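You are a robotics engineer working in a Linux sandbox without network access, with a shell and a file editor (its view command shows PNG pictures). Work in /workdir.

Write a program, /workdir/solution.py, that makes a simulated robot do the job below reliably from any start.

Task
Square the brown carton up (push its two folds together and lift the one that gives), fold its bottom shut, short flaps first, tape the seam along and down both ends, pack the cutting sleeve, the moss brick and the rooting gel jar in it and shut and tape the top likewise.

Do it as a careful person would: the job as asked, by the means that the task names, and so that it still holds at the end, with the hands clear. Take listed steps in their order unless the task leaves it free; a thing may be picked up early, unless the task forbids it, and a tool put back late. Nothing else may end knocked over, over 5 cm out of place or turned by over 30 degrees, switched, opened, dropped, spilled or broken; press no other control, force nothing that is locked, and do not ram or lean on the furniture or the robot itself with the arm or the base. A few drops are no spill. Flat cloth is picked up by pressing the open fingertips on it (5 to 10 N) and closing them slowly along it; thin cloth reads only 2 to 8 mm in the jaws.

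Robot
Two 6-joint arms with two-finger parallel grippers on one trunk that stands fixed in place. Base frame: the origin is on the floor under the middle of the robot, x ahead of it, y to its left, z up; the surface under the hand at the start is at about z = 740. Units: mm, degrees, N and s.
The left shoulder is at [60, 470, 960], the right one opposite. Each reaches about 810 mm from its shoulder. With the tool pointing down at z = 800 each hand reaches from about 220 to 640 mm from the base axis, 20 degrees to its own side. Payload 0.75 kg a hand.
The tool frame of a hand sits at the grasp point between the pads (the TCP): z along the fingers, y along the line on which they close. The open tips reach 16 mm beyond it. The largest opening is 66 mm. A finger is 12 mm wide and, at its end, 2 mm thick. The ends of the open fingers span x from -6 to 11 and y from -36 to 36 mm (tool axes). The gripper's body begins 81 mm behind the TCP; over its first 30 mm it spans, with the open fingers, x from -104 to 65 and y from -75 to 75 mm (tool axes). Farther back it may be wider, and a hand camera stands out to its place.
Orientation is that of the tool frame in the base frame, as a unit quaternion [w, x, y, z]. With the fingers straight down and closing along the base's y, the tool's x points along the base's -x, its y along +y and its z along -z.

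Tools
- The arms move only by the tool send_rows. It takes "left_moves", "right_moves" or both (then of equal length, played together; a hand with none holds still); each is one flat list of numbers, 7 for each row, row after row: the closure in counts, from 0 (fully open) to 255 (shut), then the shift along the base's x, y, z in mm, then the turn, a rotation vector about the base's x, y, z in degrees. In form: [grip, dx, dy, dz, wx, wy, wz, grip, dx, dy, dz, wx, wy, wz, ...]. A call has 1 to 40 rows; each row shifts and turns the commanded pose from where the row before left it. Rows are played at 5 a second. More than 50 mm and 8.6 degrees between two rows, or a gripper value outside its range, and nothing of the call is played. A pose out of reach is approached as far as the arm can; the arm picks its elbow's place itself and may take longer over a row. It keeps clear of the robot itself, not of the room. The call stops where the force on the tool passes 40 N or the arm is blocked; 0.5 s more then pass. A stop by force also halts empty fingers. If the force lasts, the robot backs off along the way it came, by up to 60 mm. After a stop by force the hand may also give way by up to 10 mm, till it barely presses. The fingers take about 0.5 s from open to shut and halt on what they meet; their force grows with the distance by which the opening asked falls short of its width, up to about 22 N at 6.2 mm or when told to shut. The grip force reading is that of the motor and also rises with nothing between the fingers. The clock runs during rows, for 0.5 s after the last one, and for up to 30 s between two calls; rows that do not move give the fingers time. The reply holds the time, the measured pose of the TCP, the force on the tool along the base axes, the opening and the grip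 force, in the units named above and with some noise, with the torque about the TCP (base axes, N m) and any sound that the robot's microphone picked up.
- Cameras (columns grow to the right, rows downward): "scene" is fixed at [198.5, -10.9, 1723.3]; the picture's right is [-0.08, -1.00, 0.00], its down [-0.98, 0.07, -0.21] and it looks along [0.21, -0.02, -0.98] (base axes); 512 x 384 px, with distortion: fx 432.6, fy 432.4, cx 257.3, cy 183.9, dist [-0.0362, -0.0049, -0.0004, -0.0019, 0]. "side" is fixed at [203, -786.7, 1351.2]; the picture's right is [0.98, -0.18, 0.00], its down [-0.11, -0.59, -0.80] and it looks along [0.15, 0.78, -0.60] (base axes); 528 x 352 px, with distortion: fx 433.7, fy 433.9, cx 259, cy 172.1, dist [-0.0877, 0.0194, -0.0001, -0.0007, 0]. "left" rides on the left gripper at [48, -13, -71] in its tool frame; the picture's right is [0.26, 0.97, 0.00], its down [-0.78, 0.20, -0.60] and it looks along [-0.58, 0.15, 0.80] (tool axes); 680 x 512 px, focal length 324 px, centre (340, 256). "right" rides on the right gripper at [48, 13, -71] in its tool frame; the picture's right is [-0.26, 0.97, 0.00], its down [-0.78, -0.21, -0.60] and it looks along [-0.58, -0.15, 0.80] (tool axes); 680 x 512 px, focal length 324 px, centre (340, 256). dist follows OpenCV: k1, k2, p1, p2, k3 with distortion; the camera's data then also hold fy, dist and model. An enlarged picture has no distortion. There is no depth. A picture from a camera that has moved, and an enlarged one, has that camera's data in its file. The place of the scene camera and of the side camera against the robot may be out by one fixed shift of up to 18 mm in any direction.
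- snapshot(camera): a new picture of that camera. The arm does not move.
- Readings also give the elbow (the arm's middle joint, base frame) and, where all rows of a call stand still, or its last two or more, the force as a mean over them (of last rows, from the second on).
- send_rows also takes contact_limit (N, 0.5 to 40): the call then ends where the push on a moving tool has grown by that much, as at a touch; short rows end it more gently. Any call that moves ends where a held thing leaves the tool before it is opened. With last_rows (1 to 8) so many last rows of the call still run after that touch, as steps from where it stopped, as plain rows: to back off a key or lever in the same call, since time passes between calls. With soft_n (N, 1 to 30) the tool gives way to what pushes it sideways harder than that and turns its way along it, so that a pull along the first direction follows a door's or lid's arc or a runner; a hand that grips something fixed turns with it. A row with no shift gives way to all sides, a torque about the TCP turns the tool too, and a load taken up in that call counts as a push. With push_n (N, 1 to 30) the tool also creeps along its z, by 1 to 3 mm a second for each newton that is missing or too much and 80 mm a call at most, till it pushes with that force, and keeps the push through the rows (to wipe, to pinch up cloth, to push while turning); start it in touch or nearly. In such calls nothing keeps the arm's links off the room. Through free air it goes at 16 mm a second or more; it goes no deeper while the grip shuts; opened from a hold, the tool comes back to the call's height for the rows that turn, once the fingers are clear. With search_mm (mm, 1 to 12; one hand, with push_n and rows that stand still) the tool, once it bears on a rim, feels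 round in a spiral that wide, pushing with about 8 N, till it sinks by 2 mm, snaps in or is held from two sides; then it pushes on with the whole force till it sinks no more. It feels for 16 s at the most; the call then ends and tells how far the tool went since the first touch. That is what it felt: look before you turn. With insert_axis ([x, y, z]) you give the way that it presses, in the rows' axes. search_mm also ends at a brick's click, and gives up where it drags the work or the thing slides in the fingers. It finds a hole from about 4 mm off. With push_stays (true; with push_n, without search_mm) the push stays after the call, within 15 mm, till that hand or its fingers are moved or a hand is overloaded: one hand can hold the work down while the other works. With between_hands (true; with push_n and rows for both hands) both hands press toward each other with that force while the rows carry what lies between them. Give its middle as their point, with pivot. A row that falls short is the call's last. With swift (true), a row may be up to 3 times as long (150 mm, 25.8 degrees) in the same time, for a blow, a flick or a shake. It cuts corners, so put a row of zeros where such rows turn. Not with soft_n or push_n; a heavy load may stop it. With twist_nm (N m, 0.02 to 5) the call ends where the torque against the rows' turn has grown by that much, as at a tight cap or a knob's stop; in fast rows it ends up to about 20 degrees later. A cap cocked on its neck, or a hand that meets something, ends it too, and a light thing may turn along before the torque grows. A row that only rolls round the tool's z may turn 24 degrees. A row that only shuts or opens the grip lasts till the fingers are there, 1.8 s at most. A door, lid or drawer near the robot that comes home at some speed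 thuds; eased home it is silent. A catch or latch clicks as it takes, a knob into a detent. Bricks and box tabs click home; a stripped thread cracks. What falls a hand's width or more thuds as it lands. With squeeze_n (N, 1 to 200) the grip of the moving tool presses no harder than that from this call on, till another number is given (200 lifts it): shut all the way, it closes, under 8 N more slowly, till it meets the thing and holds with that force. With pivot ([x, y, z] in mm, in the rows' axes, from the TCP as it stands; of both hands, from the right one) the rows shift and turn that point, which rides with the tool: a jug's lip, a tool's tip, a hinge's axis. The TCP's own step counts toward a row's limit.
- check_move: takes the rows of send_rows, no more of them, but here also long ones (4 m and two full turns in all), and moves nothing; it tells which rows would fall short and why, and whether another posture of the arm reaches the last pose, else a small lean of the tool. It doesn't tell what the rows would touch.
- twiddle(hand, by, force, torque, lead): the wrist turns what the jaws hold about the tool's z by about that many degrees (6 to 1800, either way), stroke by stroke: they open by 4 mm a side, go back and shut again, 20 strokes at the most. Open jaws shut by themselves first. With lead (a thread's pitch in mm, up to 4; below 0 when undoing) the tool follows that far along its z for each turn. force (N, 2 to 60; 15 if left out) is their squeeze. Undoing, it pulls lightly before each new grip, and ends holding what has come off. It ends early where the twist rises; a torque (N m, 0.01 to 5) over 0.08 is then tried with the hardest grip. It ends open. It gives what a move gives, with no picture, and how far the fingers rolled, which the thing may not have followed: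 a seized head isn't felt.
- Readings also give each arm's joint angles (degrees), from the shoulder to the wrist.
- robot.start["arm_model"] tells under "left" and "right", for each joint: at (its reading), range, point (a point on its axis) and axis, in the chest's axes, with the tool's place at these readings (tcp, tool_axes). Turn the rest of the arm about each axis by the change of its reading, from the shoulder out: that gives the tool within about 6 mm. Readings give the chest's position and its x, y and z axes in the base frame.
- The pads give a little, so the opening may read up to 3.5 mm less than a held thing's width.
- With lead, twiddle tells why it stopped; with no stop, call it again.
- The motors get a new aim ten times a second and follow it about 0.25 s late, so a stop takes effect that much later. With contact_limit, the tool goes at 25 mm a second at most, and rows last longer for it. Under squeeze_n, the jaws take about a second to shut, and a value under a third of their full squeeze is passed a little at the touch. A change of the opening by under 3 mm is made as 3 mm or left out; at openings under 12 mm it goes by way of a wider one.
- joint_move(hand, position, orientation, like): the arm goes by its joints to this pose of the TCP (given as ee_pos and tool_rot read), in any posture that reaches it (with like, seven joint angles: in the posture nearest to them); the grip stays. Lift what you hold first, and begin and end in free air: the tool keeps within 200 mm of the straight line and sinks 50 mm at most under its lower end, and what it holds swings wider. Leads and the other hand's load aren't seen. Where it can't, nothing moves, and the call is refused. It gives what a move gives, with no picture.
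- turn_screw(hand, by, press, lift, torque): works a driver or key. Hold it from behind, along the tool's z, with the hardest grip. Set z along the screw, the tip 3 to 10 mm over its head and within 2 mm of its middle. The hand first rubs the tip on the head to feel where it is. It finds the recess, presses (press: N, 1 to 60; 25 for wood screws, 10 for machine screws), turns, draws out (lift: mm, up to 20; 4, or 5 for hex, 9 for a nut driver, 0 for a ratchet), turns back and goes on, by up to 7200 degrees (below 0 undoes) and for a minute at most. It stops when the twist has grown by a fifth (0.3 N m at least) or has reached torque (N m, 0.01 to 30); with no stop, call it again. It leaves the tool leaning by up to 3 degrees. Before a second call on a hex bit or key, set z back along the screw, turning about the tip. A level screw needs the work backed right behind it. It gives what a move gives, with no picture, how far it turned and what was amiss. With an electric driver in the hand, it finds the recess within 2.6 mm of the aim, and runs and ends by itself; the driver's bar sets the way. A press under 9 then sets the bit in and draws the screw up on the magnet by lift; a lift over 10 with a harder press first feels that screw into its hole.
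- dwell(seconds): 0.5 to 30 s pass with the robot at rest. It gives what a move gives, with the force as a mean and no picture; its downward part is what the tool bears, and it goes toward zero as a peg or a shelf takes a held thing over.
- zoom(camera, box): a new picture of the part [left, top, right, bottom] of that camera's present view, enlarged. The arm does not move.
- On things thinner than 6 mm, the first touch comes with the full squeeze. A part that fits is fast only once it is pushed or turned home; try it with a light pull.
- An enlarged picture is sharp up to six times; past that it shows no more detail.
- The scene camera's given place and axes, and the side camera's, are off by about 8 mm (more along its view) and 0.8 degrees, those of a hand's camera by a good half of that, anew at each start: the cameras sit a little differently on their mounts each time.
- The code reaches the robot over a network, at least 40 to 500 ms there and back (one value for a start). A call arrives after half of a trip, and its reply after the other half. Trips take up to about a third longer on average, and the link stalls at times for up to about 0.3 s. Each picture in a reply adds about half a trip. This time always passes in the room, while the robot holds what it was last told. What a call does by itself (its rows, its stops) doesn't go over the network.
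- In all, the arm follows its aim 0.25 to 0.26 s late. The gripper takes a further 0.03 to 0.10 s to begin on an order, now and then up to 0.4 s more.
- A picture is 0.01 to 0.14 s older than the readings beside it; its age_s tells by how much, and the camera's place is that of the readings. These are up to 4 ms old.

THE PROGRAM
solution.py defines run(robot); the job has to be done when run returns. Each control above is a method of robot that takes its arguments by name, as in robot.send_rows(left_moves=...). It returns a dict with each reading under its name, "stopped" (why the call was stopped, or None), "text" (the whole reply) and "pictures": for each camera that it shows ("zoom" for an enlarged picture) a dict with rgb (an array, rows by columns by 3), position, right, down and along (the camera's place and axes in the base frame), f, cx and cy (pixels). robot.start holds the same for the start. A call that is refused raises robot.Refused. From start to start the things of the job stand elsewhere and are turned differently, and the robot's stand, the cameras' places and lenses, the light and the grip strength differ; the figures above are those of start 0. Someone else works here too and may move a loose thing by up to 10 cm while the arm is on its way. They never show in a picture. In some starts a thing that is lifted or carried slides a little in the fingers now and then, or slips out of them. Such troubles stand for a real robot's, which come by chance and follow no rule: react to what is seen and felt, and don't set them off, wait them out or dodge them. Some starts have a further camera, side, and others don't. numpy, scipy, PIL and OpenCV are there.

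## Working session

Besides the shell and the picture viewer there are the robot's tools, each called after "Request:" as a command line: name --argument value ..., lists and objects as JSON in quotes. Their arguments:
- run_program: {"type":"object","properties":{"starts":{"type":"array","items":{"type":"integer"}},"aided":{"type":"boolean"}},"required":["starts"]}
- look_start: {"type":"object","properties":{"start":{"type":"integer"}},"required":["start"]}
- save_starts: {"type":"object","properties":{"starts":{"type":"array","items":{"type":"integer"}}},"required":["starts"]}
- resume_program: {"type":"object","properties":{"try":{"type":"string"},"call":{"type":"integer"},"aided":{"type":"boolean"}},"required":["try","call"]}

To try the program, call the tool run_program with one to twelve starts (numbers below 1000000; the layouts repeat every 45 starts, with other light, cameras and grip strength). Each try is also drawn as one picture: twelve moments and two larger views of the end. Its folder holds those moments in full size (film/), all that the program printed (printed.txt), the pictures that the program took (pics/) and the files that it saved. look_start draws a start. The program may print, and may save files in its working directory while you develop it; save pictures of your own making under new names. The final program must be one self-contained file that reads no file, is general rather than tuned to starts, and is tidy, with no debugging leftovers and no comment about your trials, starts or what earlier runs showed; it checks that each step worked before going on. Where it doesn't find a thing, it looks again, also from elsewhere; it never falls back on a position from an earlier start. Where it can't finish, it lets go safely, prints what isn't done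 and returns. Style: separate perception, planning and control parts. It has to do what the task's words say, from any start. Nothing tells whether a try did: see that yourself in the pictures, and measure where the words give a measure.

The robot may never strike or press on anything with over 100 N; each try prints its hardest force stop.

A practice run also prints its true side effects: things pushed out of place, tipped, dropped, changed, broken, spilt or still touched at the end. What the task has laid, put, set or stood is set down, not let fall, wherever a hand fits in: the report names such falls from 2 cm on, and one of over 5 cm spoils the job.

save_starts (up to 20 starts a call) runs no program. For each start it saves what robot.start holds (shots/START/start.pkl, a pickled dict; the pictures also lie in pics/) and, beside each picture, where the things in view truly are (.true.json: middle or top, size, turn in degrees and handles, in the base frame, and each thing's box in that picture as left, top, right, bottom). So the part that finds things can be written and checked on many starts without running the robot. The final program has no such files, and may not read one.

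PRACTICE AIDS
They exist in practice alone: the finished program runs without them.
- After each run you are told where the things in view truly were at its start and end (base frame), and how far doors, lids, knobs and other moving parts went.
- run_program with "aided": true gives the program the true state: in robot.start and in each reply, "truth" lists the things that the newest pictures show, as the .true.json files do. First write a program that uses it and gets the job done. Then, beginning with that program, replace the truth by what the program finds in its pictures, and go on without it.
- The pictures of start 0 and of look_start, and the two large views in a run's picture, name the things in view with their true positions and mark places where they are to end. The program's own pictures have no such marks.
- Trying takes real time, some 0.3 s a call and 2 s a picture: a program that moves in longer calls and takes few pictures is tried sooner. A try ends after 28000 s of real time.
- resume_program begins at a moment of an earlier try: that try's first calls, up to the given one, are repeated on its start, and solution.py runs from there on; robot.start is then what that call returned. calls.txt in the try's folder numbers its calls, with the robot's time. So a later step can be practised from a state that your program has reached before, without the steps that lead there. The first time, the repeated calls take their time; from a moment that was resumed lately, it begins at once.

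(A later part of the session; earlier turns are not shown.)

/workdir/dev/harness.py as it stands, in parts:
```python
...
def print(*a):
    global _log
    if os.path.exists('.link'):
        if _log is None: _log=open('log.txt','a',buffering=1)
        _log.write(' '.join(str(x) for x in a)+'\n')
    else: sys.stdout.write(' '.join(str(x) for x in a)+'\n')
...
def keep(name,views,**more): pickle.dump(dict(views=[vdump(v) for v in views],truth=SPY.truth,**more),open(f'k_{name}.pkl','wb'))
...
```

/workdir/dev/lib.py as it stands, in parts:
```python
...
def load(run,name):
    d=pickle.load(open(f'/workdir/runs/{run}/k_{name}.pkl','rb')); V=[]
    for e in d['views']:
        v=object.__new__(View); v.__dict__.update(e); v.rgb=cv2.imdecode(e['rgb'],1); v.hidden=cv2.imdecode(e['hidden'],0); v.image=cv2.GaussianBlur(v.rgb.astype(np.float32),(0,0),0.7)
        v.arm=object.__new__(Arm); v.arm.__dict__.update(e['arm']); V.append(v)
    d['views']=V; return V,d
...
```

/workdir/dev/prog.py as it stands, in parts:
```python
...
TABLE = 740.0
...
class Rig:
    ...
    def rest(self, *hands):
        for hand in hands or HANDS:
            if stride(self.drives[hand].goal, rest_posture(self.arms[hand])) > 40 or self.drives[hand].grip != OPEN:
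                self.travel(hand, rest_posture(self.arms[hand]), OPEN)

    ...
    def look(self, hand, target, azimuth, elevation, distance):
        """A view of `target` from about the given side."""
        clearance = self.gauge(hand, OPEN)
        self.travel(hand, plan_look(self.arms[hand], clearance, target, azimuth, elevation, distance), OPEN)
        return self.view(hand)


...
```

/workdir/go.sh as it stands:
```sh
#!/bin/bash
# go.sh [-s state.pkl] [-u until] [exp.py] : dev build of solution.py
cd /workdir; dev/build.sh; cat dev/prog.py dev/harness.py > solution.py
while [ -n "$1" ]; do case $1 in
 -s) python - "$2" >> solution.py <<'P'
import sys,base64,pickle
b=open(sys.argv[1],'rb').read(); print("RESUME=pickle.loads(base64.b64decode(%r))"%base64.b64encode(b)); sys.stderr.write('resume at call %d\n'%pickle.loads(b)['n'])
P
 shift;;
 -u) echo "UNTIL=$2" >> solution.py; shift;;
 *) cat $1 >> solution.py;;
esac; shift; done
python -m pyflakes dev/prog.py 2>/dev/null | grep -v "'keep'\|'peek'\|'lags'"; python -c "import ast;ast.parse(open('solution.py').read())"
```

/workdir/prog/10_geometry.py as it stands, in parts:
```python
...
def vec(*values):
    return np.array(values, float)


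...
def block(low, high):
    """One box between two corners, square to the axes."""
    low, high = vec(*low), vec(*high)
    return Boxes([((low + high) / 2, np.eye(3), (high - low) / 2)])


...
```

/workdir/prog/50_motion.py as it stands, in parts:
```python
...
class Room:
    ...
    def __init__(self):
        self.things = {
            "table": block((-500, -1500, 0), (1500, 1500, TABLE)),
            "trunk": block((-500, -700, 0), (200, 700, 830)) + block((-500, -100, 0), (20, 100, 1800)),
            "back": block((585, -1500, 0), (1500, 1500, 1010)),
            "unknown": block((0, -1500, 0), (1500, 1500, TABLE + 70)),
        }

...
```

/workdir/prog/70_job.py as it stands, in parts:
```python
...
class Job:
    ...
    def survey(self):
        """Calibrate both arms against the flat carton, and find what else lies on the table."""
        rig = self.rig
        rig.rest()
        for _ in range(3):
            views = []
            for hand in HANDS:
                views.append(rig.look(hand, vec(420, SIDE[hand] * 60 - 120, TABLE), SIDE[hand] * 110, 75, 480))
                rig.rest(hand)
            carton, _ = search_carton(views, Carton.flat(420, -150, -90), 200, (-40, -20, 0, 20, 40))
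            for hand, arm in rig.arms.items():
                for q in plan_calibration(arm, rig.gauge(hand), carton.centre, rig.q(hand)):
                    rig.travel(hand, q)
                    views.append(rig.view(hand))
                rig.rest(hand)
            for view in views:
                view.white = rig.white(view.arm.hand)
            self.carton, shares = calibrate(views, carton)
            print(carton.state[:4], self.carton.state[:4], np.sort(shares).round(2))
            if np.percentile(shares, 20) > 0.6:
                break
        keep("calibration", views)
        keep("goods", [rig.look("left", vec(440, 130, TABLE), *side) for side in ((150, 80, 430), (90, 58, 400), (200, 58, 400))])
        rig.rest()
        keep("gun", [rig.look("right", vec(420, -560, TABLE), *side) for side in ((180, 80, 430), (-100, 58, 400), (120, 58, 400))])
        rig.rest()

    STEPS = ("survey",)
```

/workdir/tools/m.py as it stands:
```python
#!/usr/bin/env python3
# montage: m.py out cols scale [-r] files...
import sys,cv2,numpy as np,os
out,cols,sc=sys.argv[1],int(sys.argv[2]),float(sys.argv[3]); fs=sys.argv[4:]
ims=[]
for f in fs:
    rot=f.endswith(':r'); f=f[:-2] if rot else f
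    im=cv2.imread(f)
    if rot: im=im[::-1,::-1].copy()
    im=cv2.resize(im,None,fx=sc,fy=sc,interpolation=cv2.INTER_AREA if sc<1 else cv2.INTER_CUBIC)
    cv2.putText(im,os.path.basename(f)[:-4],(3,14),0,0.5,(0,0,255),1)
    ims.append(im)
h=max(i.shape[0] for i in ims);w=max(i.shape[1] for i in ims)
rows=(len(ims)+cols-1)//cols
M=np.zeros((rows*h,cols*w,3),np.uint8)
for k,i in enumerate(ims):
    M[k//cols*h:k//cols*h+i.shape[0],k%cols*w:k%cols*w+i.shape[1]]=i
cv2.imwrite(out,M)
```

View /workdir/view/a.png

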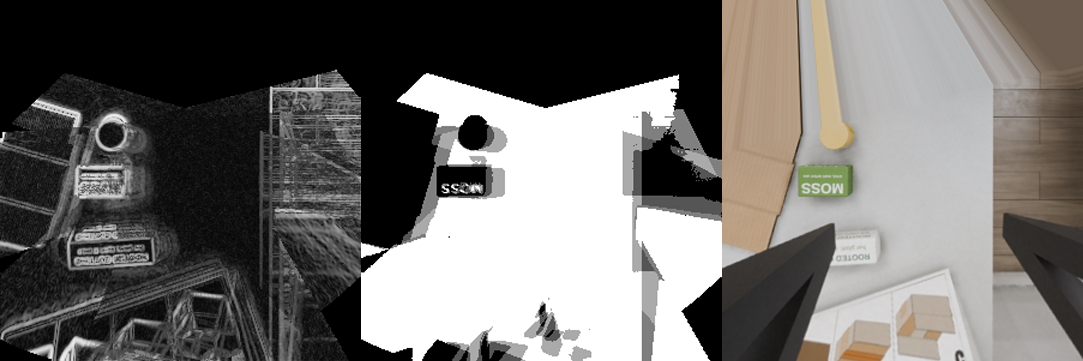

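```bash
cd /workdir; for r in 022 023 024; do echo == $r; cat runs/${r}_start43/log.txt 2>/dev/null | cut -c1-170 | head -24; done
```

```text
== 022
    baw=178 carton[430, -145, 742] y-90 t0 lw=2 gun[470, -560, 769] y0 t0
[1] l want [430.  -48.1 928.4] err [-0.1  1.3 -1.8] rot [ 0.6  0.1 -0. ] F [-10.6  12.5  -2. ] w 66.0
[1] r want [ 430.  -389.9  928.4] err [-1.4  0.9 -1.4] rot [-0.4  0.2  0. ] F [-7.9  0.9 -1. ] w 66.0
[3] l want [430.  -48.1 928.4] err [0.1 0.  0.7] rot [-0.1 -0.  -0.1] F [ 11.3 -14.1   0.3] w 66.0
[3] r want [ 430.  -389.9  928.4] err [ 2.1 -0.2 -0.8] rot [ 0.2 -0.3 -0.2] F [ 7.2 -0.8 -0.4] w 66.0
[4] l want [430.  -51.1 788.4] err [ 0.6 -0.3  2.9] rot [-0.2  0.   0. ] F [ 2.  -2.6  1.9] w 66.0
[4] r want [ 430.  -389.9  788.4] err [1.6 0.9 2. ] rot [ 0.2 -0.7 -0. ] F [ 2.1 -0.1  4.4] w 66.0
[6] l want [430.  -51.1 788.4] err [ 0.4 -0.3 -0.4] rot [-0.1  0.   0.1] F [-1.1  2.2  2.1] w 66.0
[6] r want [ 430.  -389.9  788.4] err [ 0.6 -0.   0.6] rot [-0.   0.6  0.1] F [-1.7  0.8 -3.1] w 66.0
[8] l want [430.  -51.1 758.4] err [-0.3 -1.2  9.1] rot [-0.4  0.3  0.4] F [-10.9  14.7  14.8] w 66.0
[8] r want [ 430.  -389.9  775.4] err [ 4.  -0.   2.3] rot [-0.  -0.3  0.2] F [-1.8 -0.5  3. ] w 66.0
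tips [429.4 -29.4 738.9] [ 434.2 -413.1  749.3]
touch [431.5 -31.6 738.9] [ 433.7 -405.6  747.9] [-14.7  21.9  13.6] [ -6.4 -11.3   6.8]
    baw=178 carton[431, -144, 742] y-90 t0 lw=2 gun[470, -560, 769] y0 t0
tips [431.5 -31.6 738.9] [ 433.2 -403.5  774.9] [-14.9  20.9  14.3] [ 0.7 -9.4 -4.6]
    baw=178 carton[431, -144, 749] y-90 t4 lw=2 gun[470, -560, 769] y0 t0
tips [431.6 -31.6 738.9] [ 433.8 -401.1  775.5] [-14.   19.5  13.8] [ -1.8 -14.4  -3.1]
    baw=168 carton[431, -144, 742] y-90 t0 lw=12 gun[470, -560, 769] y0 t0
[11] l want [430.  -55.1 758.4] err [1.6 0.4 9. ] rot [-0.1 -0.2  0.3] F [-14.   19.5  13.8] w 66.0
[11] r want [ 430.  -361.9  805.4] err [  3.9 -15.5  -1.9] rot [-1.1 -0.  -0.4] F [ -1.8 -14.4  -3.1] w 66.0
== saved open call 11
== 023
    baw=168 carton[431, -144, 742] y-90 t0 lw=12 gun[470, -560, 769] y0 t0
    baw=166 carton[431, -144, 742] y-90 t0 lw=14 gun[470, -560, 769] y0 t0
[441.9 -32.  749.8]
[13] l want [430.  -21.1 741.7] err [11.4  0.2 19.6] rot [-0.9 -2.4 -0.2] F [ 4.2  3.3 10.3] w 4.9
    baw=163 carton[442, -140, 745] y-92 t2 lw=17 gun[470, -560, 769] y0 t0
22 22.0 tip [ 3.3  2.9 -3.1] err [  3.8 -17.1  -1.9] [ -1.  -13.6  -3.2] L [442.8 -31.5 750.3] [2. 4. 9.]
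    baw=158 carton[442, -140, 745] y-93 t2 ftf=1 lw=22 gun[470, -560, 769] y0 t0
30 30.2 tip [ 4.2  2.1 -3.4] err [  4.5 -17.4  -0.3] [ -1.5 -13.5  -1. ] L [443.5 -30.8 750.1] [1.3 5.4 8.8]
    baw=150 carton[443, -140, 745] y-93 t2 ftf=1 lw=30 gun[470, -560, 769] y0 t0
40 36.6 tip [ 1.8 11.9  0.2] err [  2.2 -10.4  -3. ] [-0.1 -7.3 -5.8] L [444.3 -31.  751.2] [-0.4  8.4 10.3]
    baw=143 carton[443, -133, 742] y-93 t0 ftf=1 lw=37 gun[470, -560, 769] y0 t0
55 51.9 tip [4.4 9.8 0.1] err [  4.7 -10.9   0.3] [ 0.1 -7.3 -2.1] L [446.5 -29.9 753.1] [-0.5 11.5 11.7]
    baw=128 carton[445, -135, 742] y-94 t0 ftf=1 lw=52 gun[470, -560, 769] y0 t0
70 68.2 tip [6.4 7.3 0.6] err [ 6.3 -8.7  4.9] [-0.1 -6.9  1.7] L [448.3 -28.5 754. ] [1.4 8.7 5.6]
    baw=112 carton[446, -138, 742] y-94 t0 ftf=1 lw=68 gun[470, -560, 769] y0 t0
80 80.4 tip [6.2 4.6 0.9] err [ 5.9 -5.7  8.3] [-5.8 -7.   8. ] L [448.5 -28.2 753.3] [1.8 8.3 9.1]
    baw=100 carton[445, -141, 742] y-94 t0 ftf=1 lw=80 gun[470, -560, 769] y0 t0
90 93.6 tip [ 6.6 -0.4  1.1] err [ 6.2 -2.1  9.2] [-4.5 -5.6  9.1] L [445.5 -29.7 752. ] [1.9 4.8 4.4]
    baw=86 carton[442, -146, 742] y-94 t0 ftf=1 lw=94 gun[470, -560, 769] y0 t0
== saved up call 20
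90 91.8 tip [ 5.1 -2.1  1.3] err [ 4.9 -1.8  5. ] [9.1 1.5 3.7]
85 85.1 tip [ 3.4 -2.   1.4] err [ 3.4 -1.9  2.1] [7.  2.3 1.9]
80 78.5 tip [ 2.1 -2.1  1.2] err [ 2.3 -1.9 -1.6] [ 9.1  1.8 -1.1]
70 68.3 tip [ 1.  -1.   1.9] err [ 1.2 -1.1 -1.7] [10.9  1.4 -1.9]
== 024
    baw=86 carton[442, -146, 742] y-94 t0 ftf=1 lw=94
    baw=85 carton[440, -146, 742] y-93 t0 ftf=1 lw=95
    baw=84 carton[440, -146, 742] y-93 t0 ftf=1 lw=96
[22] r want [ 431.  -210.1  893.4] err [ 5.2  3.9 18.6] rot [ 1.9 -1.7 -0.2] F [-6.5 -4.8 14.1] w 66.0
[ 0.2 35.2 19.2]
100 100.4 tip [0.8 0.8 0.9] err [0.8 1.8 8.8] [-9.5 -6.7  6.6]
    baw=80 carton[440, -146, 742] y-93 t0 ftf=1 lw=100
110 110.6 tip [2.4 0.6 0.9] err [2.4 2.  8.3] [-6.5 -4.7  5.5]
    baw=69 carton[440, -146, 742] y-93 t0 ftf=1 lw=111
120 120.4 tip [3.3 0.4 0.8] err [3.3 1.3 8.3] [-6.7 -4.8  4.1]
    baw=60 carton[440, -146, 742] y-93 t0 ftf=1 lw=120
130 132.2 tip [ 2.7 -4.2  1.2] err [2.7 0.1 5.4] [-8.  -6.5  2.1]
    baw=48 carton[438, -151, 742] y-93 t0 ftf=1 lw=132
140 135.0 tip [7.9 6.8 0.2] err [ 7.9 -2.1 17.9] [ -9.5 -13.5  14.2]
    baw=45 carton[443, -141, 742] y-94 t0 ftf=1 lw=135
150 135.0 tip [13.3 20.9  0.5] err [13.3 -3.  39.6] [-14.6 -19.9  28.5]
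    baw=45 carton[449, -127, 742] y-94 t0 ftf=1 lw=135
140 135.0 tip [ 3.5 10.3  1.1] err [3.5 1.4 7.8] [ 8.6 10.6  0.9]
130 128.4 tip [2.  2.8 1.2] err [ 2.  -0.5  0.9] [ 8.2  9.3 -1.4]
120 118.6 tip [1.6 3.2 1.4] err [1.6 0.  0.2] [8.8 8.9 0.2]
110 108.8 tip [1.3 3.3 1.6] err [ 1.3  0.3 -0.4] [ 9.8  7.2 -0.6]
100 97.7 tip [2.3 5.4 1.6] err [ 2.3 -0.5 -0.4] [9.2 6.4 0.9]
90 89.1 tip [1.8 0.7 2. ] err [ 1.8 -1.7 -1. ] [8.7 5.9 0.1]
80 81.4 tip [ 2.  -4.4  1.5] err [ 2.  -0.8 -0.9] [9.7 5.4 0. ]
```

```bash
cd /workdir; grep -h "lw=" runs/027_start43/log.txt runs/029_start43/log.txt runs/039_start43/log.txt runs/056_start43/log.txt runs/059_start43/log.txt | cut -c1-190 | awk 'NR%3==1' | head -16; grep -c . runs/056_start43/log.txt; sed -n 1,40p runs/056_start43/log.txt | cut -c1-200
```

```text
    baw=99 carton[438, -145, 742] y-94 t0 ftf=1 lw=81 rw=81
    baw=98 carton[297, -76, 869] y-93 t90 ftf=1 lw=82 rw=82
    babof=1 baw=94 carton[300, -80, 866] y-95 t90 ftf=0 lbof=26 lw=86 rbof=25 rw=86
    babof=-2 batf=-1 baw=93 carton[298, -81, 866] y-96 t90 fbof=-1 ftf=2 lbof=98 lw=87 rbof=108 rw=87
    babof=-2 batf=-1 baw=93 carton[299, -83, 866] y-96 t90 fbof=-1 ftf=1 lbof=61 lw=87 rbof=70 rw=87
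    babof=-1 baw=93 carton[412, -25, 866] y178 t90 fbof=-1 ftf=1 lbof=95 lw=87 rbof=99 rw=87
    babof=90 baw=92 carton[445, -55, 866] y89 t90 fbof=90 ftf=3 lbof=92 lw=88 gun[467, -564, 769] y-1 t0 rbof=99 rw=88
    babof=90 batf=1 baw=92 carton[292, -56, 792] y87 t90 fbof=90 ftf=1 lbof=90 ltf=1 lw=88 gun[468, -564, 769] y-2 t0 rbof=95 rtf=2 rw=88
59
    babof=90 batf=2 baw=92 carton[441, -52, 866] y90 t90 fbof=90 lbof=92 lw=88 rbof=99 rw=88
40 [-0.1  0.2  0.5] 65.5 ([90.3, 90.5, 92.3, 98.9], [441.0, -52.0, 866.0], 90.0)
25 [-0.4  0.9  0.6] 58.5 ([90.3, 90.5, 92.3, 98.9], [441.0, -52.0, 866.0], 90.0)
10 [-1.   0.8  0.6] 50.4 ([90.3, 90.5, 92.3, 98.9], [441.0, -52.0, 866.0], 90.0)
-5 [ 0.5 -1.   9.4] 42.2 ([90.3, 90.5, 92.3, 98.9], [442.0, -53.0, 866.0], 90.0)
-15 [ 3.2 -2.1 18.8] 42.1 ([90.3, 90.5, 92.3, 98.9], [445.0, -55.0, 866.0], 90.0)
  roller [ 614.4 -618.1  773.8] xg [ 45.  -2. -89.] tilt 63 beta 118.1 in tool [-102.   -35.7  205.6]
  roller [ 575.6 -576.5  869.8] xg [ 44.  -1. -90.] tilt 64 beta 117.9 in tool [-101.3  -34.2  206.2]
  roller [ 580.8 -530.5  865.7] xg [ 44.   1. -90.] tilt 64 beta 88.4 in tool [  9.  -32.  235.3]
  roller [ 500.  -531.5  850.3] xg [ 11.   1. -99.] tilt 84 beta 89.1 in tool [  6.8 -31.3 233.8]
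5 30 22 roller [ 9.6 -3.3 34.7] lean 23 err [ 1.4 -0.5  4.1] L [-2.4 -3.2 18.6] w 21.8 box [0. 0. 0.] [90.4, 90.4]
SOUND heard: rip
5 3 22 roller [ 9.9 -3.1 13.8] lean 23 err [ 0.5  2.1 10.1] L [-2.4 -3.2 18.6] w 21.8 box [0. 0. 0.] [90.4, 90.4]
SOUND heard: rip, rip, rip
-100 3 22 roller [-87.9  -0.   13.9] lean 24 err [3.1 2.4 9. ] L [-2.4 -3.3 18.6] w 21.8 box [0. 0. 0.] [90.4, 90.4]
SOUND heard: rip
-122 3 22 roller [-115.1   -0.7   10.7] lean 23 err [0.9 1.3 6.7] L [-2.4 -3.3 18.6] w 21.8 box [0. 0. 0.] [90.4, 90.4]
-135 10 30 roller [-130.2   -0.3   10.4] lean 31 err [ 0.4 -2.5 -0.7] L [-2.4 -3.3 18.6] w 21.8 box [0. 0. 0.] [90.4, 90.4]
-138 0 60 roller [-134.9    4.3    7.1] lean 61 err [-0.5  2.   2. ] L [-2.5 -3.3 18.6] w 21.8 box [0. 0. 0.] [90.4, 90.4]
-138 -15 96 roller [-135.9   -0.5   -7.3] lean 96 err [1.8 2.5 2.7] L [-2.5 -3.3 18.6] w 22.1 box [0. 0. 0.] [90.4, 90.4]
-138 -15 96 roller [-137.1   -0.2   -8.9] lean 97 err [1.3 2.6 2.6] L [-2.5 -3.3 18.6] w 22.1 box [0. 0. 0.] [90.4, 90.4]
SOUND heard: rip
-115 -15 96 roller [-126.6   -3.   -10.9] lean 97 err [-7.1  0.4  2.7] L [ 0.6 -7.7 18.4] w 22.1 box [ 3.5 -4.5  2. ] [90.4, 90.4]
-115 -5 96 roller [-126.3   -3.1   -9.7] lean 95 err [-6.3  0.2  2.1] L [ 0.8 -7.9 18.4] w 22.5 box [ 4.  -4.5  2. ] [90.4, 90.4]
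-115 6 96 roller [-125.7   -4.2   -7.5] lean 93 err [-5.   1.   0.7] L [ 0.8 -7.9 18.5] w 22.9 box [ 4.  -4.5  2. ] [90.4, 90.4]
-138 6 96 roller [-138.5   -2.4   -2.2] lean 93 err [1.6 2.2 3.1] L [-2.7 -3.2 18.5] w 22.9 box [0. 0. 0.] [90.4, 90.4]
-138 -15 96 roller [-138.6   -4.9  -23.5] lean 93 err [1.1 1.8 3.2] L [-2.8 -3.2 18.5] w 22.9 box [0. 0. 0.] [90.4, 90.4]
SOUND heard: rip
-115 -15 96 roller [-126.6   -5.6  -25.2] lean 93 err [-6.7  0.6  1.9] L [-0.5 -6.2 18.5] w 22.9 box [ 2. -3.  1.] [90.4, 90.4]
SOUND heard: rip
-115 -30 92 roller [-126.2   -6.9  -39.6] lean 89 err [-5.6 -0.1  1.7] L [-0.2 -6.7 18.5] w 22.9 box [ 2.5 -2.5  1. ] [90.4, 90.4]
-115 -45 88 roller [-125.8   -6.4  -53.4] lean 86 err [-5.2  0.4  1.5] L [-0.6 -6.1 18.5] w 22.9 box [ 2.5 -2.   1. ] [90.4, 90.4]
-140 -45 88 roller [-142.8   -2.3  -53.8] lean 85 err [1.3 2.5 2.7] L [-2.1 -3.9 18.6] w 22.9 box [1.  0.5 0. ] [90.4, 90.4]
-170 -30 88 roller [-172.7   -0.6  -41.7] lean 85 err [ 1.9  3.4 -0.2] L [-2.1 -3.9 18.6] w 22.9 box [1.  0.5 0. ] [90.4, 90.4]
-200 -30 88 roller [-202.8   -3.3  -38.8] lean 85 err [1.1 2.  2.6] L [-2.1 -3.9 18.6] w 22.9 box [1.  0.5 0. ] [90.4, 90.4]
SOUND heard: snap
-230 -30 88 roller [-233.5   -3.1  -40.3] lean 85 err [0.8 2.3 3. ] L [-2.1 -3.9 18.6] w 22.9 box [1.  0.5 0. ] [90.4, 90.3]
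  roller [ 535.1 -525.6  855.4] xg [ 23.   3. -97.] tilt 77 beta 75.4 in tool [ 59.9 -28.4 229.8]
  roller [ 607.8 -615.2  769. ] xg [100.  -2.  -2.] tilt 2 beta 178.1 in tool [-217.8  -35.8   17.9]
[298] r want [ 392.7 -578.7  780. ] err [-2.6  0.8  5.2] rot [ 0.8 -0.6  0.5] F [-6.5  1.8  2.6] w 21.8
```

```bash
cd /workdir; tools/m.py view/a.png 4 0.5 $(for i in 0 2 5 7 11 14 20 23 27 31 36 40; do echo shots/$i/pics/000_side.png; done)
```

```text
(no output)
```

View /workdir/view/a.png

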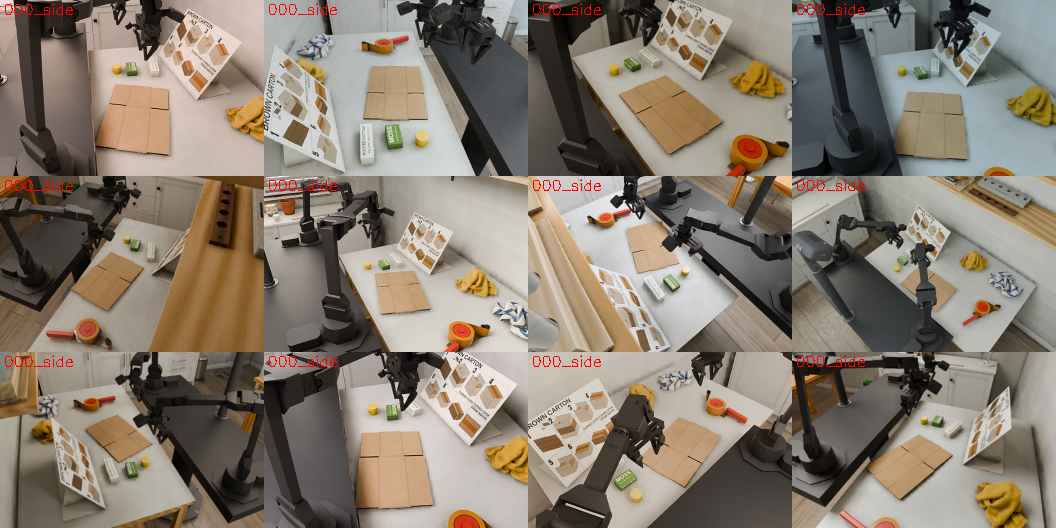

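```bash
cd /workdir; python - <<'P'
import json,glob
for i in range(45):
    T={t['name']:t for f in glob.glob(f'shots/{i}/pics/*.true.json') for t in json.load(open(f))['things']}
    f=lambda n:'%4d %4d %4d'%(*T[n]['centre'][:2],T[n]['yaw']+(0 if 'gun' in n else 90)) if n in T else ' '*14
    print('%2d'%i,'|'.join(f(n) for n in ('brown carton','cutting sleeve','moss brick','rooting gel jar','red tape gun','carton leaflet')))
P
```

```text
 0  382 -121  -19| 512  123  -10| 394  121   -5| 319  129   -5|              |              
 1  456  -34    7| 550  180   11| 453  156   12| 372  176   12|              | 757  160   12
 2  436  -61   -7| 561  154    1| 468  136    2| 372  160    3|              |              
 3  428 -191  -16| 558   13    4| 440   -9    0| 361   13   -6| 486 -683  -26|              
 4  474 -281   -9| 558    2    0| 450   21   19| 366   -1  -10| 428 -669   -4| 738  -63   -6
 5  430 -195    0| 560   70    0| 460   70    0| 360   70    0|              |              
 6  418 -122    1| 556  115    3| 456  180  -19| 368  141   -4|              |              
 7  388 -233  -23| 513   70  -22| 419   42    0| 328   83   12|              |              
 8  412 -128  -26| 552   91   17| 448   63   -1| 376   86   18|              |              
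 9  458  -78  -24| 547  289    2| 462  221   14| 375  269   12|              |              
10  307 -167   -8| 451   46   16| 363   46    9| 279   87    8| 312 -613   -7| 690   40  -12
11  407 -182  -12| 551   28   16| 437   53    7| 366   84   -3| 418 -620   18| 740   48  -11
12  427 -119    9| 498  191    2| 405  213    3| 320  217  -18| 367 -465   19| 691  140  -10
13  398 -235   -8| 515   47   -5| 412   34   19| 322   89   -3| 370 -591   12| 678   92    6
14               | 562   68   -3| 465   52   -1| 362   79    5|              |              
15  376 -133  -10| 506   68  -19| 418   70   -1| 324  115   21| 459 -546  -16| 685   66    5
16  433 -102  -10| 550  104    9| 462  121    0| 367  118   -3|              | 733   72  -12
17  411 -132   -2| 562   66   -5| 454   41    1| 364   70    9|              |              
18  472 -168    8| 595   61   -3| 497   45   11| 417   71    3|              |              
19  427  -98   -4| 563  161  -12| 473  174   12| 374  161  -13|              |              
20  381 -202  -21| 517  -10   -3| 424   19    0| 317    8   -7| 446 -625  -12| 701   42   -4
21  373 -171   29| 512   83  -31| 402   82   -1| 319  129  -33|              |              
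22  434  -70  -22| 557  200    0| 435  199    4| 363  205    0|              | 742  112  -12
23  375 -129    2| 503   94   -8| 405  116    7| 317   86    8|              | 715  116   -9
24  427  -92   -4| 564  170    7| 439  140    3| 366  146    6|              |              
25  371  -78    1| 502  122   -2| 395  124    2| 317  103   22| 358 -555   -6| 718   86   -6
26  359 -230   12| 510    0   11| 407  -28  -21| 325    9    4| 403 -665  -16|              
27  425  -45   19| 564  149    1| 462  177   -7| 377  151   10|              |              
28  462  -91   26| 605  148    3| 519  144  -23| 412  177   -6|              |              
29  405 -139    3| 563  121   -9| 475  184    0| 374  173   10| 456 -508  -12| 784   47   -5
30  478  -24   -6| 566  240   10| 478  228   -3| 378  228   -6|              | 766  143   -6
31  353 -138  -12| 510  122   17| 414   91  -10| 329  131   -1|              |              
32  394 -153  -13| 508   99    0| 393   84  -14| 311  129   -4|              | 682  130   10
33  428  -28   12| 560  177    7| 468  169  -23| 364  163   -9|              | 724  195   -1
34  356  -83   -3| 513  131   -7| 413  177  -22| 314  146    4| 435 -486   -6|              
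35  416  -72  -14| 558  150   -4| 456  217   -5| 376  214   16|              |              
36  361 -230   10| 499   28   10| 414   12   -3| 324   27   33| 394 -671   -3| 704   27   13
37  448  -76  -20| 565  170  -21| 447  158   24| 362  184    7|              | 737  118    1
38  372 -159   -1| 495   98   16| 412  131    1| 311  109   -4| 384 -584   11| 699   26    9
39  488 -129   14| 600  137    0| 512   70   -3| 425   95    3|              |              
40  404 -166  -23| 513   84  -19| 398  136   -2| 318  108  -11|              |              
41  456 -228   -3| 601   27   10| 494   57   -1| 418   47   24|              |              
42  456 -189  -10| 546   37    0| 448   12   18| 361    6    7| 513 -632   22|              
43  430 -145    0| 560  120    0| 460  120    0| 360  120    0| 470 -560    0|              
44  430 -145    0| 560  120    0| 460  120    0| 360  120    0|              |              
```

```bash
cd /workdir; python - <<'P'
s=open('prog/70_job.py').read()
a=s.index('        keep("calibration"'); b=s.index('    STEPS')
s=s[:a]+'''        keep("calibration", views)
        views = [rig.look("left", vec(x, y, TABLE), *side) for x, y, *side in
                 ((360, 60, 100, 65, 430), (520, 60, 140, 65, 430), (520, 220, 180, 70, 430), (360, 220, 60, 75, 430),
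                  (440, 130, 190, 55, 430), (400, 380, 180, 80, 430))]
        keep("goods", views)
        rig.rest()
        keep("gun", [rig.look("right", vec(430, -580, TABLE), *side) for side in ((180, 80, 470), (120, 65, 450))])
        rig.rest()

'''+s[b:]
open('prog/70_job.py','w').write(s)
s=open('prog/50_motion.py').read()
s=s.replace(' + block((-500, -100, 0), (20, 100, 1800))',' + block((-500, -60, 0), (-120, 60, 1800))').replace("(1500, 1500, 1010)),","(1500, 1500, 1010)) + block((640, -1500, 0), (1500, 1500, 1800)),")
open('prog/50_motion.py','w').write(s)
P
./go.sh
```

```text
(no output)
```

Request:
run_program --starts '[10,21,28,4,36]' --aided true

```text
start 10: the program ran to its end; ended at 219 s after 88 calls; force stops 0; side effects: none; picture: runs/064_start10/film.png
truly, at the start (base frame, mm): brown carton middle [307.0, -167.0, 742.0], turned -98.0 degrees; cutting sleeve middle [451.0, 46.0, 759.0], turned -74.0 degrees; brown carton inside top [263.0, -161.0, 818.0], turned -98.0 degrees; moss brick middle [363.0, 46.0, 756.0], turned -81.0 degrees; rooting gel jar middle [279.0, 87.0, 760.0], turned -82.0 degrees; brown carton left wall middle [312.0, -133.0, 748.0], turned to 2.0 degrees (shut 90.0, open 0.0); brown carton back top flap middle [373.0, -329.0, 751.0], turned to 0.0 degrees (shut 90.0, open 0.0); brown carton left top flap middle [396.0, -145.0, 748.0], turned to 0.0 degrees (shut 90.0, open 0.0); red tape gun middle [312.0, -613.0, 769.0], turned -7.0 degrees; brown carton left bottom flap middle [228.0, -120.0, 748.0], turned to 0.0 degrees (shut 90.0, open 0.0); brown carton front top flap middle [395.0, -180.0, 742.0], turned to 0.0 degrees (shut 90.0, open 0.0); brown carton front bottom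 flap middle [219.0, -155.0, 742.0], turned to 0.0 degrees (shut 90.0, open 0.0); yellow t-shirt middle [758.0, -376.0, 772.0], its own corners (two of the hem, then the upper outer ends) [[679.0, -380.0, 741.0], [751.0, -372.0, 741.0], [807.0, -474.0, 741.0], [703.0, -299.0, 741.0]], the middle of its top edge [842.0, -398.0, 745.0], 20% lying open; brown carton back wall middle [285.0, -316.0, 751.0], turned to 178.0 degrees (shut 90.0, open 0.0); carton leaflet middle [690.0, 40.0, 873.0], turned -102.0 degrees; tea towel middle [756.0, -682.0, 763.0], its own corners [[766.0, -544.0, 741.0], [687.0, -689.0, 741.0], [828.0, -790.0, 741.0], [834.0, -650.0, 752.0]], 23% lying open
truly, at the end (base frame, mm): cutting sleeve middle [451.0, 46.0, 759.0], turned -74.0 degrees; brown carton inside top [263.0, -161.0, 818.0], turned -98.0 degrees; moss brick middle [363.0, 46.0, 756.0], turned -81.0 degrees; rooting gel jar middle [279.0, 87.0, 760.0], turned -82.0 degrees; brown carton back top flap middle [373.0, -329.0, 751.0], turned to 0.0 degrees (shut 90.0, open 0.0); brown carton back wall middle [285.0, -316.0, 751.0], turned to 178.0 degrees (shut 90.0, open 0.0); red tape gun middle [312.0, -613.0, 769.0], turned -7.0 degrees; brown carton back bottom flap middle [197.0, -303.0, 751.0], turned to 0.0 degrees (shut 90.0, open 0.0); brown carton front top flap middle [395.0, -180.0, 742.0], turned to 0.0 degrees (shut 90.0, open 0.0)
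truly, parts that move: brown carton left wall turns from 90 (shut) to 0 (open) degrees: 2 at the start, 2 to 2 on the way, 2 at the end; brown carton back top flap turns from 90 (shut) to 0 (open) degrees: 0 at the start, 0 to 0 on the way, 0 at the end; brown carton left top flap turns from 90 (shut) to 0 (open) degrees: 0 at the start, 0 to 0 on the way, 0 at the end; brown carton left bottom flap turns from 90 (shut) to 0 (open) degrees: 0 at the start, 0 to 0 on the way, 0 at the end; brown carton front top flap turns from 90 (shut) to 0 (open) degrees: 0 at the start, 0 to 0 on the way, 0 at the end; brown carton front bottom flap turns from 90 (shut) to 0 (open) degrees: 0 at the start, 0 to 0 on the way, 0 at the end; brown carton back wall turns from 90 (shut) to 0 (open) degrees: 178 at the start, 178 to 178 on the way, 178 at the end; brown carton back bottom flap turns from 90 (shut) to 0 (open) degrees: 0 at the start, 0 to 0 on the way, 0 at the end

start 21: the program ran to its end; ended at 194 s after 86 calls; force stops 0; side effects: none; picture: runs/064_start21/film.png
truly, at the start (base frame, mm): brown carton middle [373.0, -171.0, 742.0], turned -61.0 degrees; cutting sleeve middle [512.0, 83.0, 759.0], turned -121.0 degrees; brown carton inside top [335.0, -193.0, 818.0], turned -61.0 degrees; moss brick middle [402.0, 82.0, 756.0], turned -91.0 degrees; rooting gel jar middle [319.0, 129.0, 760.0], turned -123.0 degrees; brown carton front bottom flap middle [296.0, -214.0, 742.0], turned to 0.0 degrees (shut 90.0, open 0.0); brown carton back bottom flap middle [369.0, -345.0, 751.0], turned to 0.0 degrees (shut 90.0, open 0.0); brown carton left bottom flap middle [282.0, -182.0, 748.0], turned to 0.0 degrees (shut 90.0, open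 0.0); brown carton back wall middle [447.0, -302.0, 751.0], turned to 178.0 degrees (shut 90.0, open 0.0); brown carton left wall middle [356.0, -140.0, 748.0], turned to 2.0 degrees (shut 90.0, open 0.0); brown carton right bottom flap middle [390.0, -374.0, 744.0], turned to -0.0 degrees (shut 90.0, open 0.0); brown carton right wall middle [464.0, -332.0, 744.0], turned to 2.0 degrees (shut 90.0, open 0.0); brown carton front top flap middle [451.0, -127.0, 742.0], turned to 0.0 degrees (shut 90.0, open 0.0); brown carton left top flap middle [430.0, -99.0, 748.0], turned to 0.0 degrees (shut 90.0, open 0.0); brown carton back top flap middle [524.0, -258.0, 751.0], turned to 0.0 degrees (shut 90.0, open 0.0); brown carton right top flap middle [538.0, -291.0, 744.0], turned to -0.0 degrees (shut 90.0, open 0.0)
truly, at the end (base frame, mm): brown carton middle [373.0, -171.0, 742.0], turned -61.0 degrees; cutting sleeve middle [512.0, 83.0, 759.0], turned -121.0 degrees; brown carton inside top [335.0, -193.0, 818.0], turned -61.0 degrees; moss brick middle [402.0, 82.0, 756.0], turned -91.0 degrees; rooting gel jar middle [319.0, 129.0, 760.0], turned -123.0 degrees; red tape gun middle [373.0, -556.0, 769.0], turned 26.0 degrees; brown carton back bottom flap middle [369.0, -345.0, 751.0], turned to 0.0 degrees (shut 90.0, open 0.0); brown carton right bottom flap middle [390.0, -374.0, 744.0], turned to -0.0 degrees (shut 90.0, open 0.0); brown carton back wall middle [447.0, -302.0, 751.0], turned to 178.0 degrees (shut 90.0, open 0.0); brown carton right wall middle [464.0, -332.0, 744.0], turned to 2.0 degrees (shut 90.0, open 0.0); brown carton front bottom flap middle [296.0, -214.0, 742.0], turned to 0.0 degrees (shut 90.0, open 0.0); brown carton right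 top flap middle [538.0, -291.0, 744.0], turned to -0.0 degrees (shut 90.0, open 0.0); brown carton back top flap middle [524.0, -258.0, 751.0], turned to 0.0 degrees (shut 90.0, open 0.0); brown carton left bottom flap middle [282.0, -182.0, 748.0], turned to 0.0 degrees (shut 90.0, open 0.0); brown carton left wall middle [356.0, -140.0, 748.0], turned to 2.0 degrees (shut 90.0, open 0.0)
truly, parts that move: brown carton front bottom flap turns from 90 (shut) to 0 (open) degrees: 0 at the start, 0 to 0 on the way, 0 at the end; brown carton back bottom flap turns from 90 (shut) to 0 (open) degrees: 0 at the start, 0 to 0 on the way, 0 at the end; brown carton left bottom flap turns from 90 (shut) to 0 (open) degrees: 0 at the start, 0 to 0 on the way, 0 at the end; brown carton back wall turns from 90 (shut) to 0 (open) degrees: 178 at the start, 178 to 178 on the way, 178 at the end; brown carton left wall turns from 90 (shut) to 0 (open) degrees: 2 at the start, 2 to 2 on the way, 2 at the end; brown carton right bottom flap turns from 90 (shut) to 0 (open) degrees: -0 at the start, -0 to -0 on the way, -0 at the end; brown carton right wall turns from 90 (shut) to 0 (open) degrees: 2 at the start, 2 to 2 on the way, 2 at the end; brown carton front top flap turns from 90 (shut) to 0 (open) degrees: 0 at the start, 0 to 0 on the way, 0 at the end

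start 28: the program ran to its end; ended at 190 s after 84 calls; force stops 0; side effects: none; picture: runs/064_start28/film.png
truly, at the start (base frame, mm): brown carton middle [462.0, -91.0, 742.0], turned -64.0 degrees; cutting sleeve middle [605.0, 148.0, 759.0], turned -87.0 degrees; brown carton inside top [422.0, -111.0, 818.0], turned -64.0 degrees; moss brick middle [519.0, 144.0, 756.0], turned -113.0 degrees; rooting gel jar middle [412.0, 177.0, 760.0], turned -96.0 degrees; brown carton front bottom flap middle [383.0, -131.0, 742.0], turned to 0.0 degrees (shut 90.0, open 0.0); brown carton left bottom flap middle [370.0, -98.0, 748.0], turned to 0.0 degrees (shut 90.0, open 0.0); brown carton back bottom flap middle [449.0, -265.0, 751.0], turned to 0.0 degrees (shut 90.0, open 0.0); brown carton left wall middle [446.0, -60.0, 748.0], turned to 2.0 degrees (shut 90.0, open 0.0); brown carton back wall middle [529.0, -226.0, 751.0], turned to 178.0 degrees (shut 90.0, open 0.0); brown carton left top flap middle [523.0, -22.0, 748.0], turned to 0.0 degrees (shut 90.0, open 0.0); brown carton front top flap middle [542.0, -52.0, 742.0], turned to 0.0 degrees (shut 90.0, open 0.0); brown carton back top flap middle [608.0, -186.0, 751.0], turned to 0.0 degrees (shut 90.0, open 0.0)
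truly, at the end (base frame, mm): brown carton middle [462.0, -91.0, 742.0], turned -64.0 degrees; cutting sleeve middle [605.0, 148.0, 759.0], turned -87.0 degrees; brown carton inside top [422.0, -111.0, 818.0], turned -64.0 degrees; moss brick middle [519.0, 144.0, 756.0], turned -113.0 degrees; rooting gel jar middle [412.0, 177.0, 760.0], turned -96.0 degrees; red tape gun middle [480.0, -547.0, 769.0], turned -6.0 degrees; brown carton back bottom flap middle [449.0, -265.0, 751.0], turned to 0.0 degrees (shut 90.0, open 0.0); brown carton back wall middle [529.0, -226.0, 751.0], turned to 178.0 degrees (shut 90.0, open 0.0)
truly, parts that move: brown carton front bottom flap turns from 90 (shut) to 0 (open) degrees: 0 at the start, 0 to 0 on the way, 0 at the end; brown carton left bottom flap turns from 90 (shut) to 0 (open) degrees: 0 at the start, 0 to 0 on the way, 0 at the end; brown carton back bottom flap turns from 90 (shut) to 0 (open) degrees: 0 at the start, 0 to 0 on the way, 0 at the end; brown carton left wall turns from 90 (shut) to 0 (open) degrees: 2 at the start, 2 to 2 on the way, 2 at the end; brown carton back wall turns from 90 (shut) to 0 (open) degrees: 178 at the start, 178 to 178 on the way, 178 at the end; brown carton left top flap turns from 90 (shut) to 0 (open) degrees: 0 at the start, 0 to 0 on the way, 0 at the end; brown carton front top flap turns from 90 (shut) to 0 (open) degrees: 0 at the start, 0 to 0 on the way, 0 at the end; brown carton back top flap turns from 90 (shut) to 0 (open) degrees: 0 at the start, 0 to 0 on the way, 0 at the end

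start 4: the program ran to its end; ended at 183 s after 87 calls; force stops 0; side effects: none; picture: runs/064_start4/film.png
truly, at the start (base frame, mm): brown carton middle [474.0, -281.0, 742.0], turned -99.0 degrees; cutting sleeve middle [558.0, 2.0, 759.0], turned -90.0 degrees; brown carton inside top [430.0, -274.0, 818.0], turned -99.0 degrees; moss brick middle [450.0, 21.0, 756.0], turned -71.0 degrees; rooting gel jar middle [366.0, -1.0, 760.0], turned -100.0 degrees; brown carton back bottom flap middle [364.0, -416.0, 751.0], turned to 0.0 degrees (shut 90.0, open 0.0); brown carton left bottom flap middle [396.0, -233.0, 748.0], turned to 0.0 degrees (shut 90.0, open 0.0); brown carton back wall middle [452.0, -429.0, 751.0], turned to 178.0 degrees (shut 90.0, open 0.0); brown carton front bottom flap middle [386.0, -267.0, 742.0], turned to 0.0 degrees (shut 90.0, open 0.0); brown carton left wall middle [480.0, -246.0, 748.0], turned to 2.0 degrees (shut 90.0, open 0.0); brown carton back top flap middle [539.0, -442.0, 751.0], turned to 0.0 degrees (shut 90.0, open 0.0); brown carton front top flap middle [562.0, -294.0, 742.0], turned to 0.0 degrees (shut 90.0, open 0.0); brown carton left top flap middle [564.0, -259.0, 748.0], turned to 0.0 degrees (shut 90.0, open 0.0); carton leaflet middle [738.0, -63.0, 873.0], turned -96.0 degrees; red tape gun middle [428.0, -669.0, 769.0], turned -4.0 degrees
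truly, at the end (base frame, mm): brown carton middle [474.0, -281.0, 742.0], turned -99.0 degrees; cutting sleeve middle [558.0, 2.0, 759.0], turned -90.0 degrees; brown carton inside top [430.0, -274.0, 818.0], turned -99.0 degrees; moss brick middle [450.0, 21.0, 756.0], turned -71.0 degrees; rooting gel jar middle [366.0, -1.0, 760.0], turned -100.0 degrees; brown carton back bottom flap middle [364.0, -416.0, 751.0], turned to 0.0 degrees (shut 90.0, open 0.0); brown carton back wall middle [452.0, -429.0, 751.0], turned to 178.0 degrees (shut 90.0, open 0.0); brown carton front bottom flap middle [386.0, -267.0, 742.0], turned to 0.0 degrees (shut 90.0, open 0.0); brown carton back top flap middle [539.0, -442.0, 751.0], turned to 0.0 degrees (shut 90.0, open 0.0); brown carton left bottom flap middle [396.0, -233.0, 748.0], turned to 0.0 degrees (shut 90.0, open 0.0); brown carton left wall middle [480.0, -246.0, 748.0], turned to 2.0 degrees (shut 90.0, open 0.0); red tape gun middle [428.0, -669.0, 769.0], turned -4.0 degrees; brown carton front top flap middle [562.0, -294.0, 742.0], turned to 0.0 degrees (shut 90.0, open 0.0); brown carton left top flap middle [564.0, -259.0, 748.0], turned to 0.0 degrees (shut 90.0, open 0.0)
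truly, parts that move: brown carton back bottom flap turns from 90 (shut) to 0 (open) degrees: 0 at the start, 0 to 0 on the way, 0 at the end; brown carton left bottom flap turns from 90 (shut) to 0 (open) degrees: 0 at the start, 0 to 0 on the way, 0 at the end; brown carton back wall turns from 90 (shut) to 0 (open) degrees: 178 at the start, 178 to 178 on the way, 178 at the end; brown carton front bottom flap turns from 90 (shut) to 0 (open) degrees: 0 at the start, 0 to 0 on the way, 0 at the end; brown carton left wall turns from 90 (shut) to 0 (open) degrees: 2 at the start, 2 to 2 on the way, 2 at the end; brown carton back top flap turns from 90 (shut) to 0 (open) degrees: 0 at the start, 0 to 0 on the way, 0 at the end; brown carton front top flap turns from 90 (shut) to 0 (open) degrees: 0 at the start, 0 to 0 on the way, 0 at the end; brown carton left top flap turns from 90 (shut) to 0 (open) degrees: 0 at the start, 0 to 0 on the way, 0 at the end

start 36: the program ran to its end; ended at 206 s after 87 calls; force stops 0; side effects: none; picture: runs/064_start36/film.png
truly, at the start (base frame, mm): brown carton middle [361.0, -230.0, 742.0], turned -80.0 degrees; cutting sleeve middle [499.0, 28.0, 759.0], turned -80.0 degrees; brown carton inside top [317.0, -238.0, 818.0], turned -80.0 degrees; moss brick middle [414.0, 12.0, 756.0], turned -93.0 degrees; rooting gel jar middle [324.0, 27.0, 760.0], turned -57.0 degrees; brown carton left wall middle [355.0, -195.0, 748.0], turned to 2.0 degrees (shut 90.0, open 0.0); brown carton left bottom flap middle [271.0, -210.0, 748.0], turned to 0.0 degrees (shut 90.0, open 0.0); brown carton back wall middle [387.0, -377.0, 751.0], turned to 178.0 degrees (shut 90.0, open 0.0); brown carton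 back bottom flap middle [300.0, -393.0, 751.0], turned to 0.0 degrees (shut 90.0, open 0.0); brown carton left top flap middle [438.0, -180.0, 748.0], turned to 0.0 degrees (shut 90.0, open 0.0); brown carton back top flap middle [475.0, -362.0, 751.0], turned to 0.0 degrees (shut 90.0, open 0.0); brown carton front bottom flap middle [273.0, -246.0, 742.0], turned to 0.0 degrees (shut 90.0, open 0.0); brown carton front top flap middle [448.0, -214.0, 742.0], turned to 0.0 degrees (shut 90.0, open 0.0); red tape gun middle [394.0, -671.0, 769.0], turned -3.0 degrees; carton leaflet middle [704.0, 27.0, 873.0], turned -77.0 degrees
truly, at the end (base frame, mm): brown carton middle [361.0, -230.0, 742.0], turned -80.0 degrees; cutting sleeve middle [499.0, 28.0, 759.0], turned -80.0 degrees; brown carton inside top [317.0, -238.0, 818.0], turned -80.0 degrees; moss brick middle [414.0, 12.0, 756.0], turned -93.0 degrees; rooting gel jar middle [324.0, 27.0, 760.0], turned -57.0 degrees; brown carton back bottom flap middle [300.0, -393.0, 751.0], turned to 0.0 degrees (shut 90.0, open 0.0); brown carton back wall middle [387.0, -377.0, 751.0], turned to 178.0 degrees (shut 90.0, open 0.0); brown carton back top flap middle [475.0, -362.0, 751.0], turned to 0.0 degrees (shut 90.0, open 0.0); brown carton front bottom flap middle [273.0, -246.0, 742.0], turned to 0.0 degrees (shut 90.0, open 0.0); brown carton left bottom flap middle [271.0, -210.0, 748.0], turned to 0.0 degrees (shut 90.0, open 0.0); brown carton left wall middle [355.0, -195.0, 748.0], turned to 2.0 degrees (shut 90.0, open 0.0); red tape gun middle [394.0, -671.0, 769.0], turned -3.0 degrees; brown carton front top flap middle [448.0, -214.0, 742.0], turned to 0.0 degrees (shut 90.0, open 0.0); brown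 carton left top flap middle [438.0, -180.0, 748.0], turned to 0.0 degrees (shut 90.0, open 0.0)
truly, parts that move: brown carton left wall turns from 90 (shut) to 0 (open) degrees: 2 at the start, 2 to 2 on the way, 2 at the end; brown carton left bottom flap turns from 90 (shut) to 0 (open) degrees: 0 at the start, 0 to 0 on the way, 0 at the end; brown carton back wall turns from 90 (shut) to 0 (open) degrees: 178 at the start, 178 to 178 on the way, 178 at the end; brown carton back bottom flap turns from 90 (shut) to 0 (open) degrees: 0 at the start, 0 to 0 on the way, 0 at the end; brown carton left top flap turns from 90 (shut) to 0 (open) degrees: 0 at the start, 0 to 0 on the way, 0 at the end; brown carton back top flap turns from 90 (shut) to 0 (open) degrees: 0 at the start, 0 to 0 on the way, 0 at the end; brown carton front bottom flap turns from 90 (shut) to 0 (open) degrees: 0 at the start, 0 to 0 on the way, 0 at the end; brown carton front top flap turns from 90 (shut) to 0 (open) degrees: 0 at the start, 0 to 0 on the way, 0 at the end
```

```bash
cd /workdir; for r in runs/064*; do echo $r; cat $r/log.txt | cut -c1-200; done
```

```text
runs/064_start10
## survey
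[ 307.5 -180.   743.5 -100. ] [ 305.2 -166.2  743.5  -98.3] [0.5 0.5 0.6 0.6 0.6 0.6 0.6 0.7 0.7 0.7 0.7 0.7 0.7 0.7 0.7 0.7 0.8 0.8 0.8 0.8 0.8 0.8 0.8 0.8 0.8 0.8 0.9 0.9 1.  1. ]
== saved 00 call 88 t 148
runs/064_start21
## survey
[ 380.  -150.   743.5  -60. ] [ 371.8 -172.1  743.5  -61.1] [0.7 0.8 0.8 0.9 0.9 0.9 0.9 0.9 0.9 0.9 0.9 0.9 0.9 0.9 0.9 0.9 0.9 0.9 0.9 0.9 0.9 0.9 1.  1.  1.  1.  1.  1.  1.  1. ]
== saved 00 call 86 t 134
runs/064_start28
## survey
[445.  -95.  743.5 -62.5] [466.7 -88.7 743.5 -63.5] [0.8 0.8 0.9 0.9 0.9 0.9 0.9 0.9 0.9 0.9 0.9 0.9 0.9 0.9 0.9 0.9 1.  1.  1.  1.  1.  1.  1.  1.  1.  1.  1.  1.  1.  1. ]
== saved 00 call 84 t 129
runs/064_start36
## survey
[ 362.5 -225.   743.5  -75. ] [ 360.  -234.9  743.5  -80. ] [0.8 0.8 0.9 0.9 0.9 0.9 0.9 0.9 0.9 0.9 0.9 0.9 0.9 0.9 0.9 0.9 0.9 0.9 0.9 0.9 0.9 0.9 0.9 1.  1.  1.  1.  1.  1.  1. ]
== saved 00 call 87 t 142
runs/064_start4
## survey
[ 470.  -275.   743.5  -95. ] [ 481.  -279.9  743.5  -98.6] [0.5 0.7 0.9 0.9 0.9 0.9 0.9 0.9 0.9 0.9 0.9 0.9 0.9 0.9 0.9 0.9 0.9 1.  1.  1.  1.  1.  1.  1.  1.  1.  1.  1.  1.  1. ]
== saved 00 call 87 t 131
```

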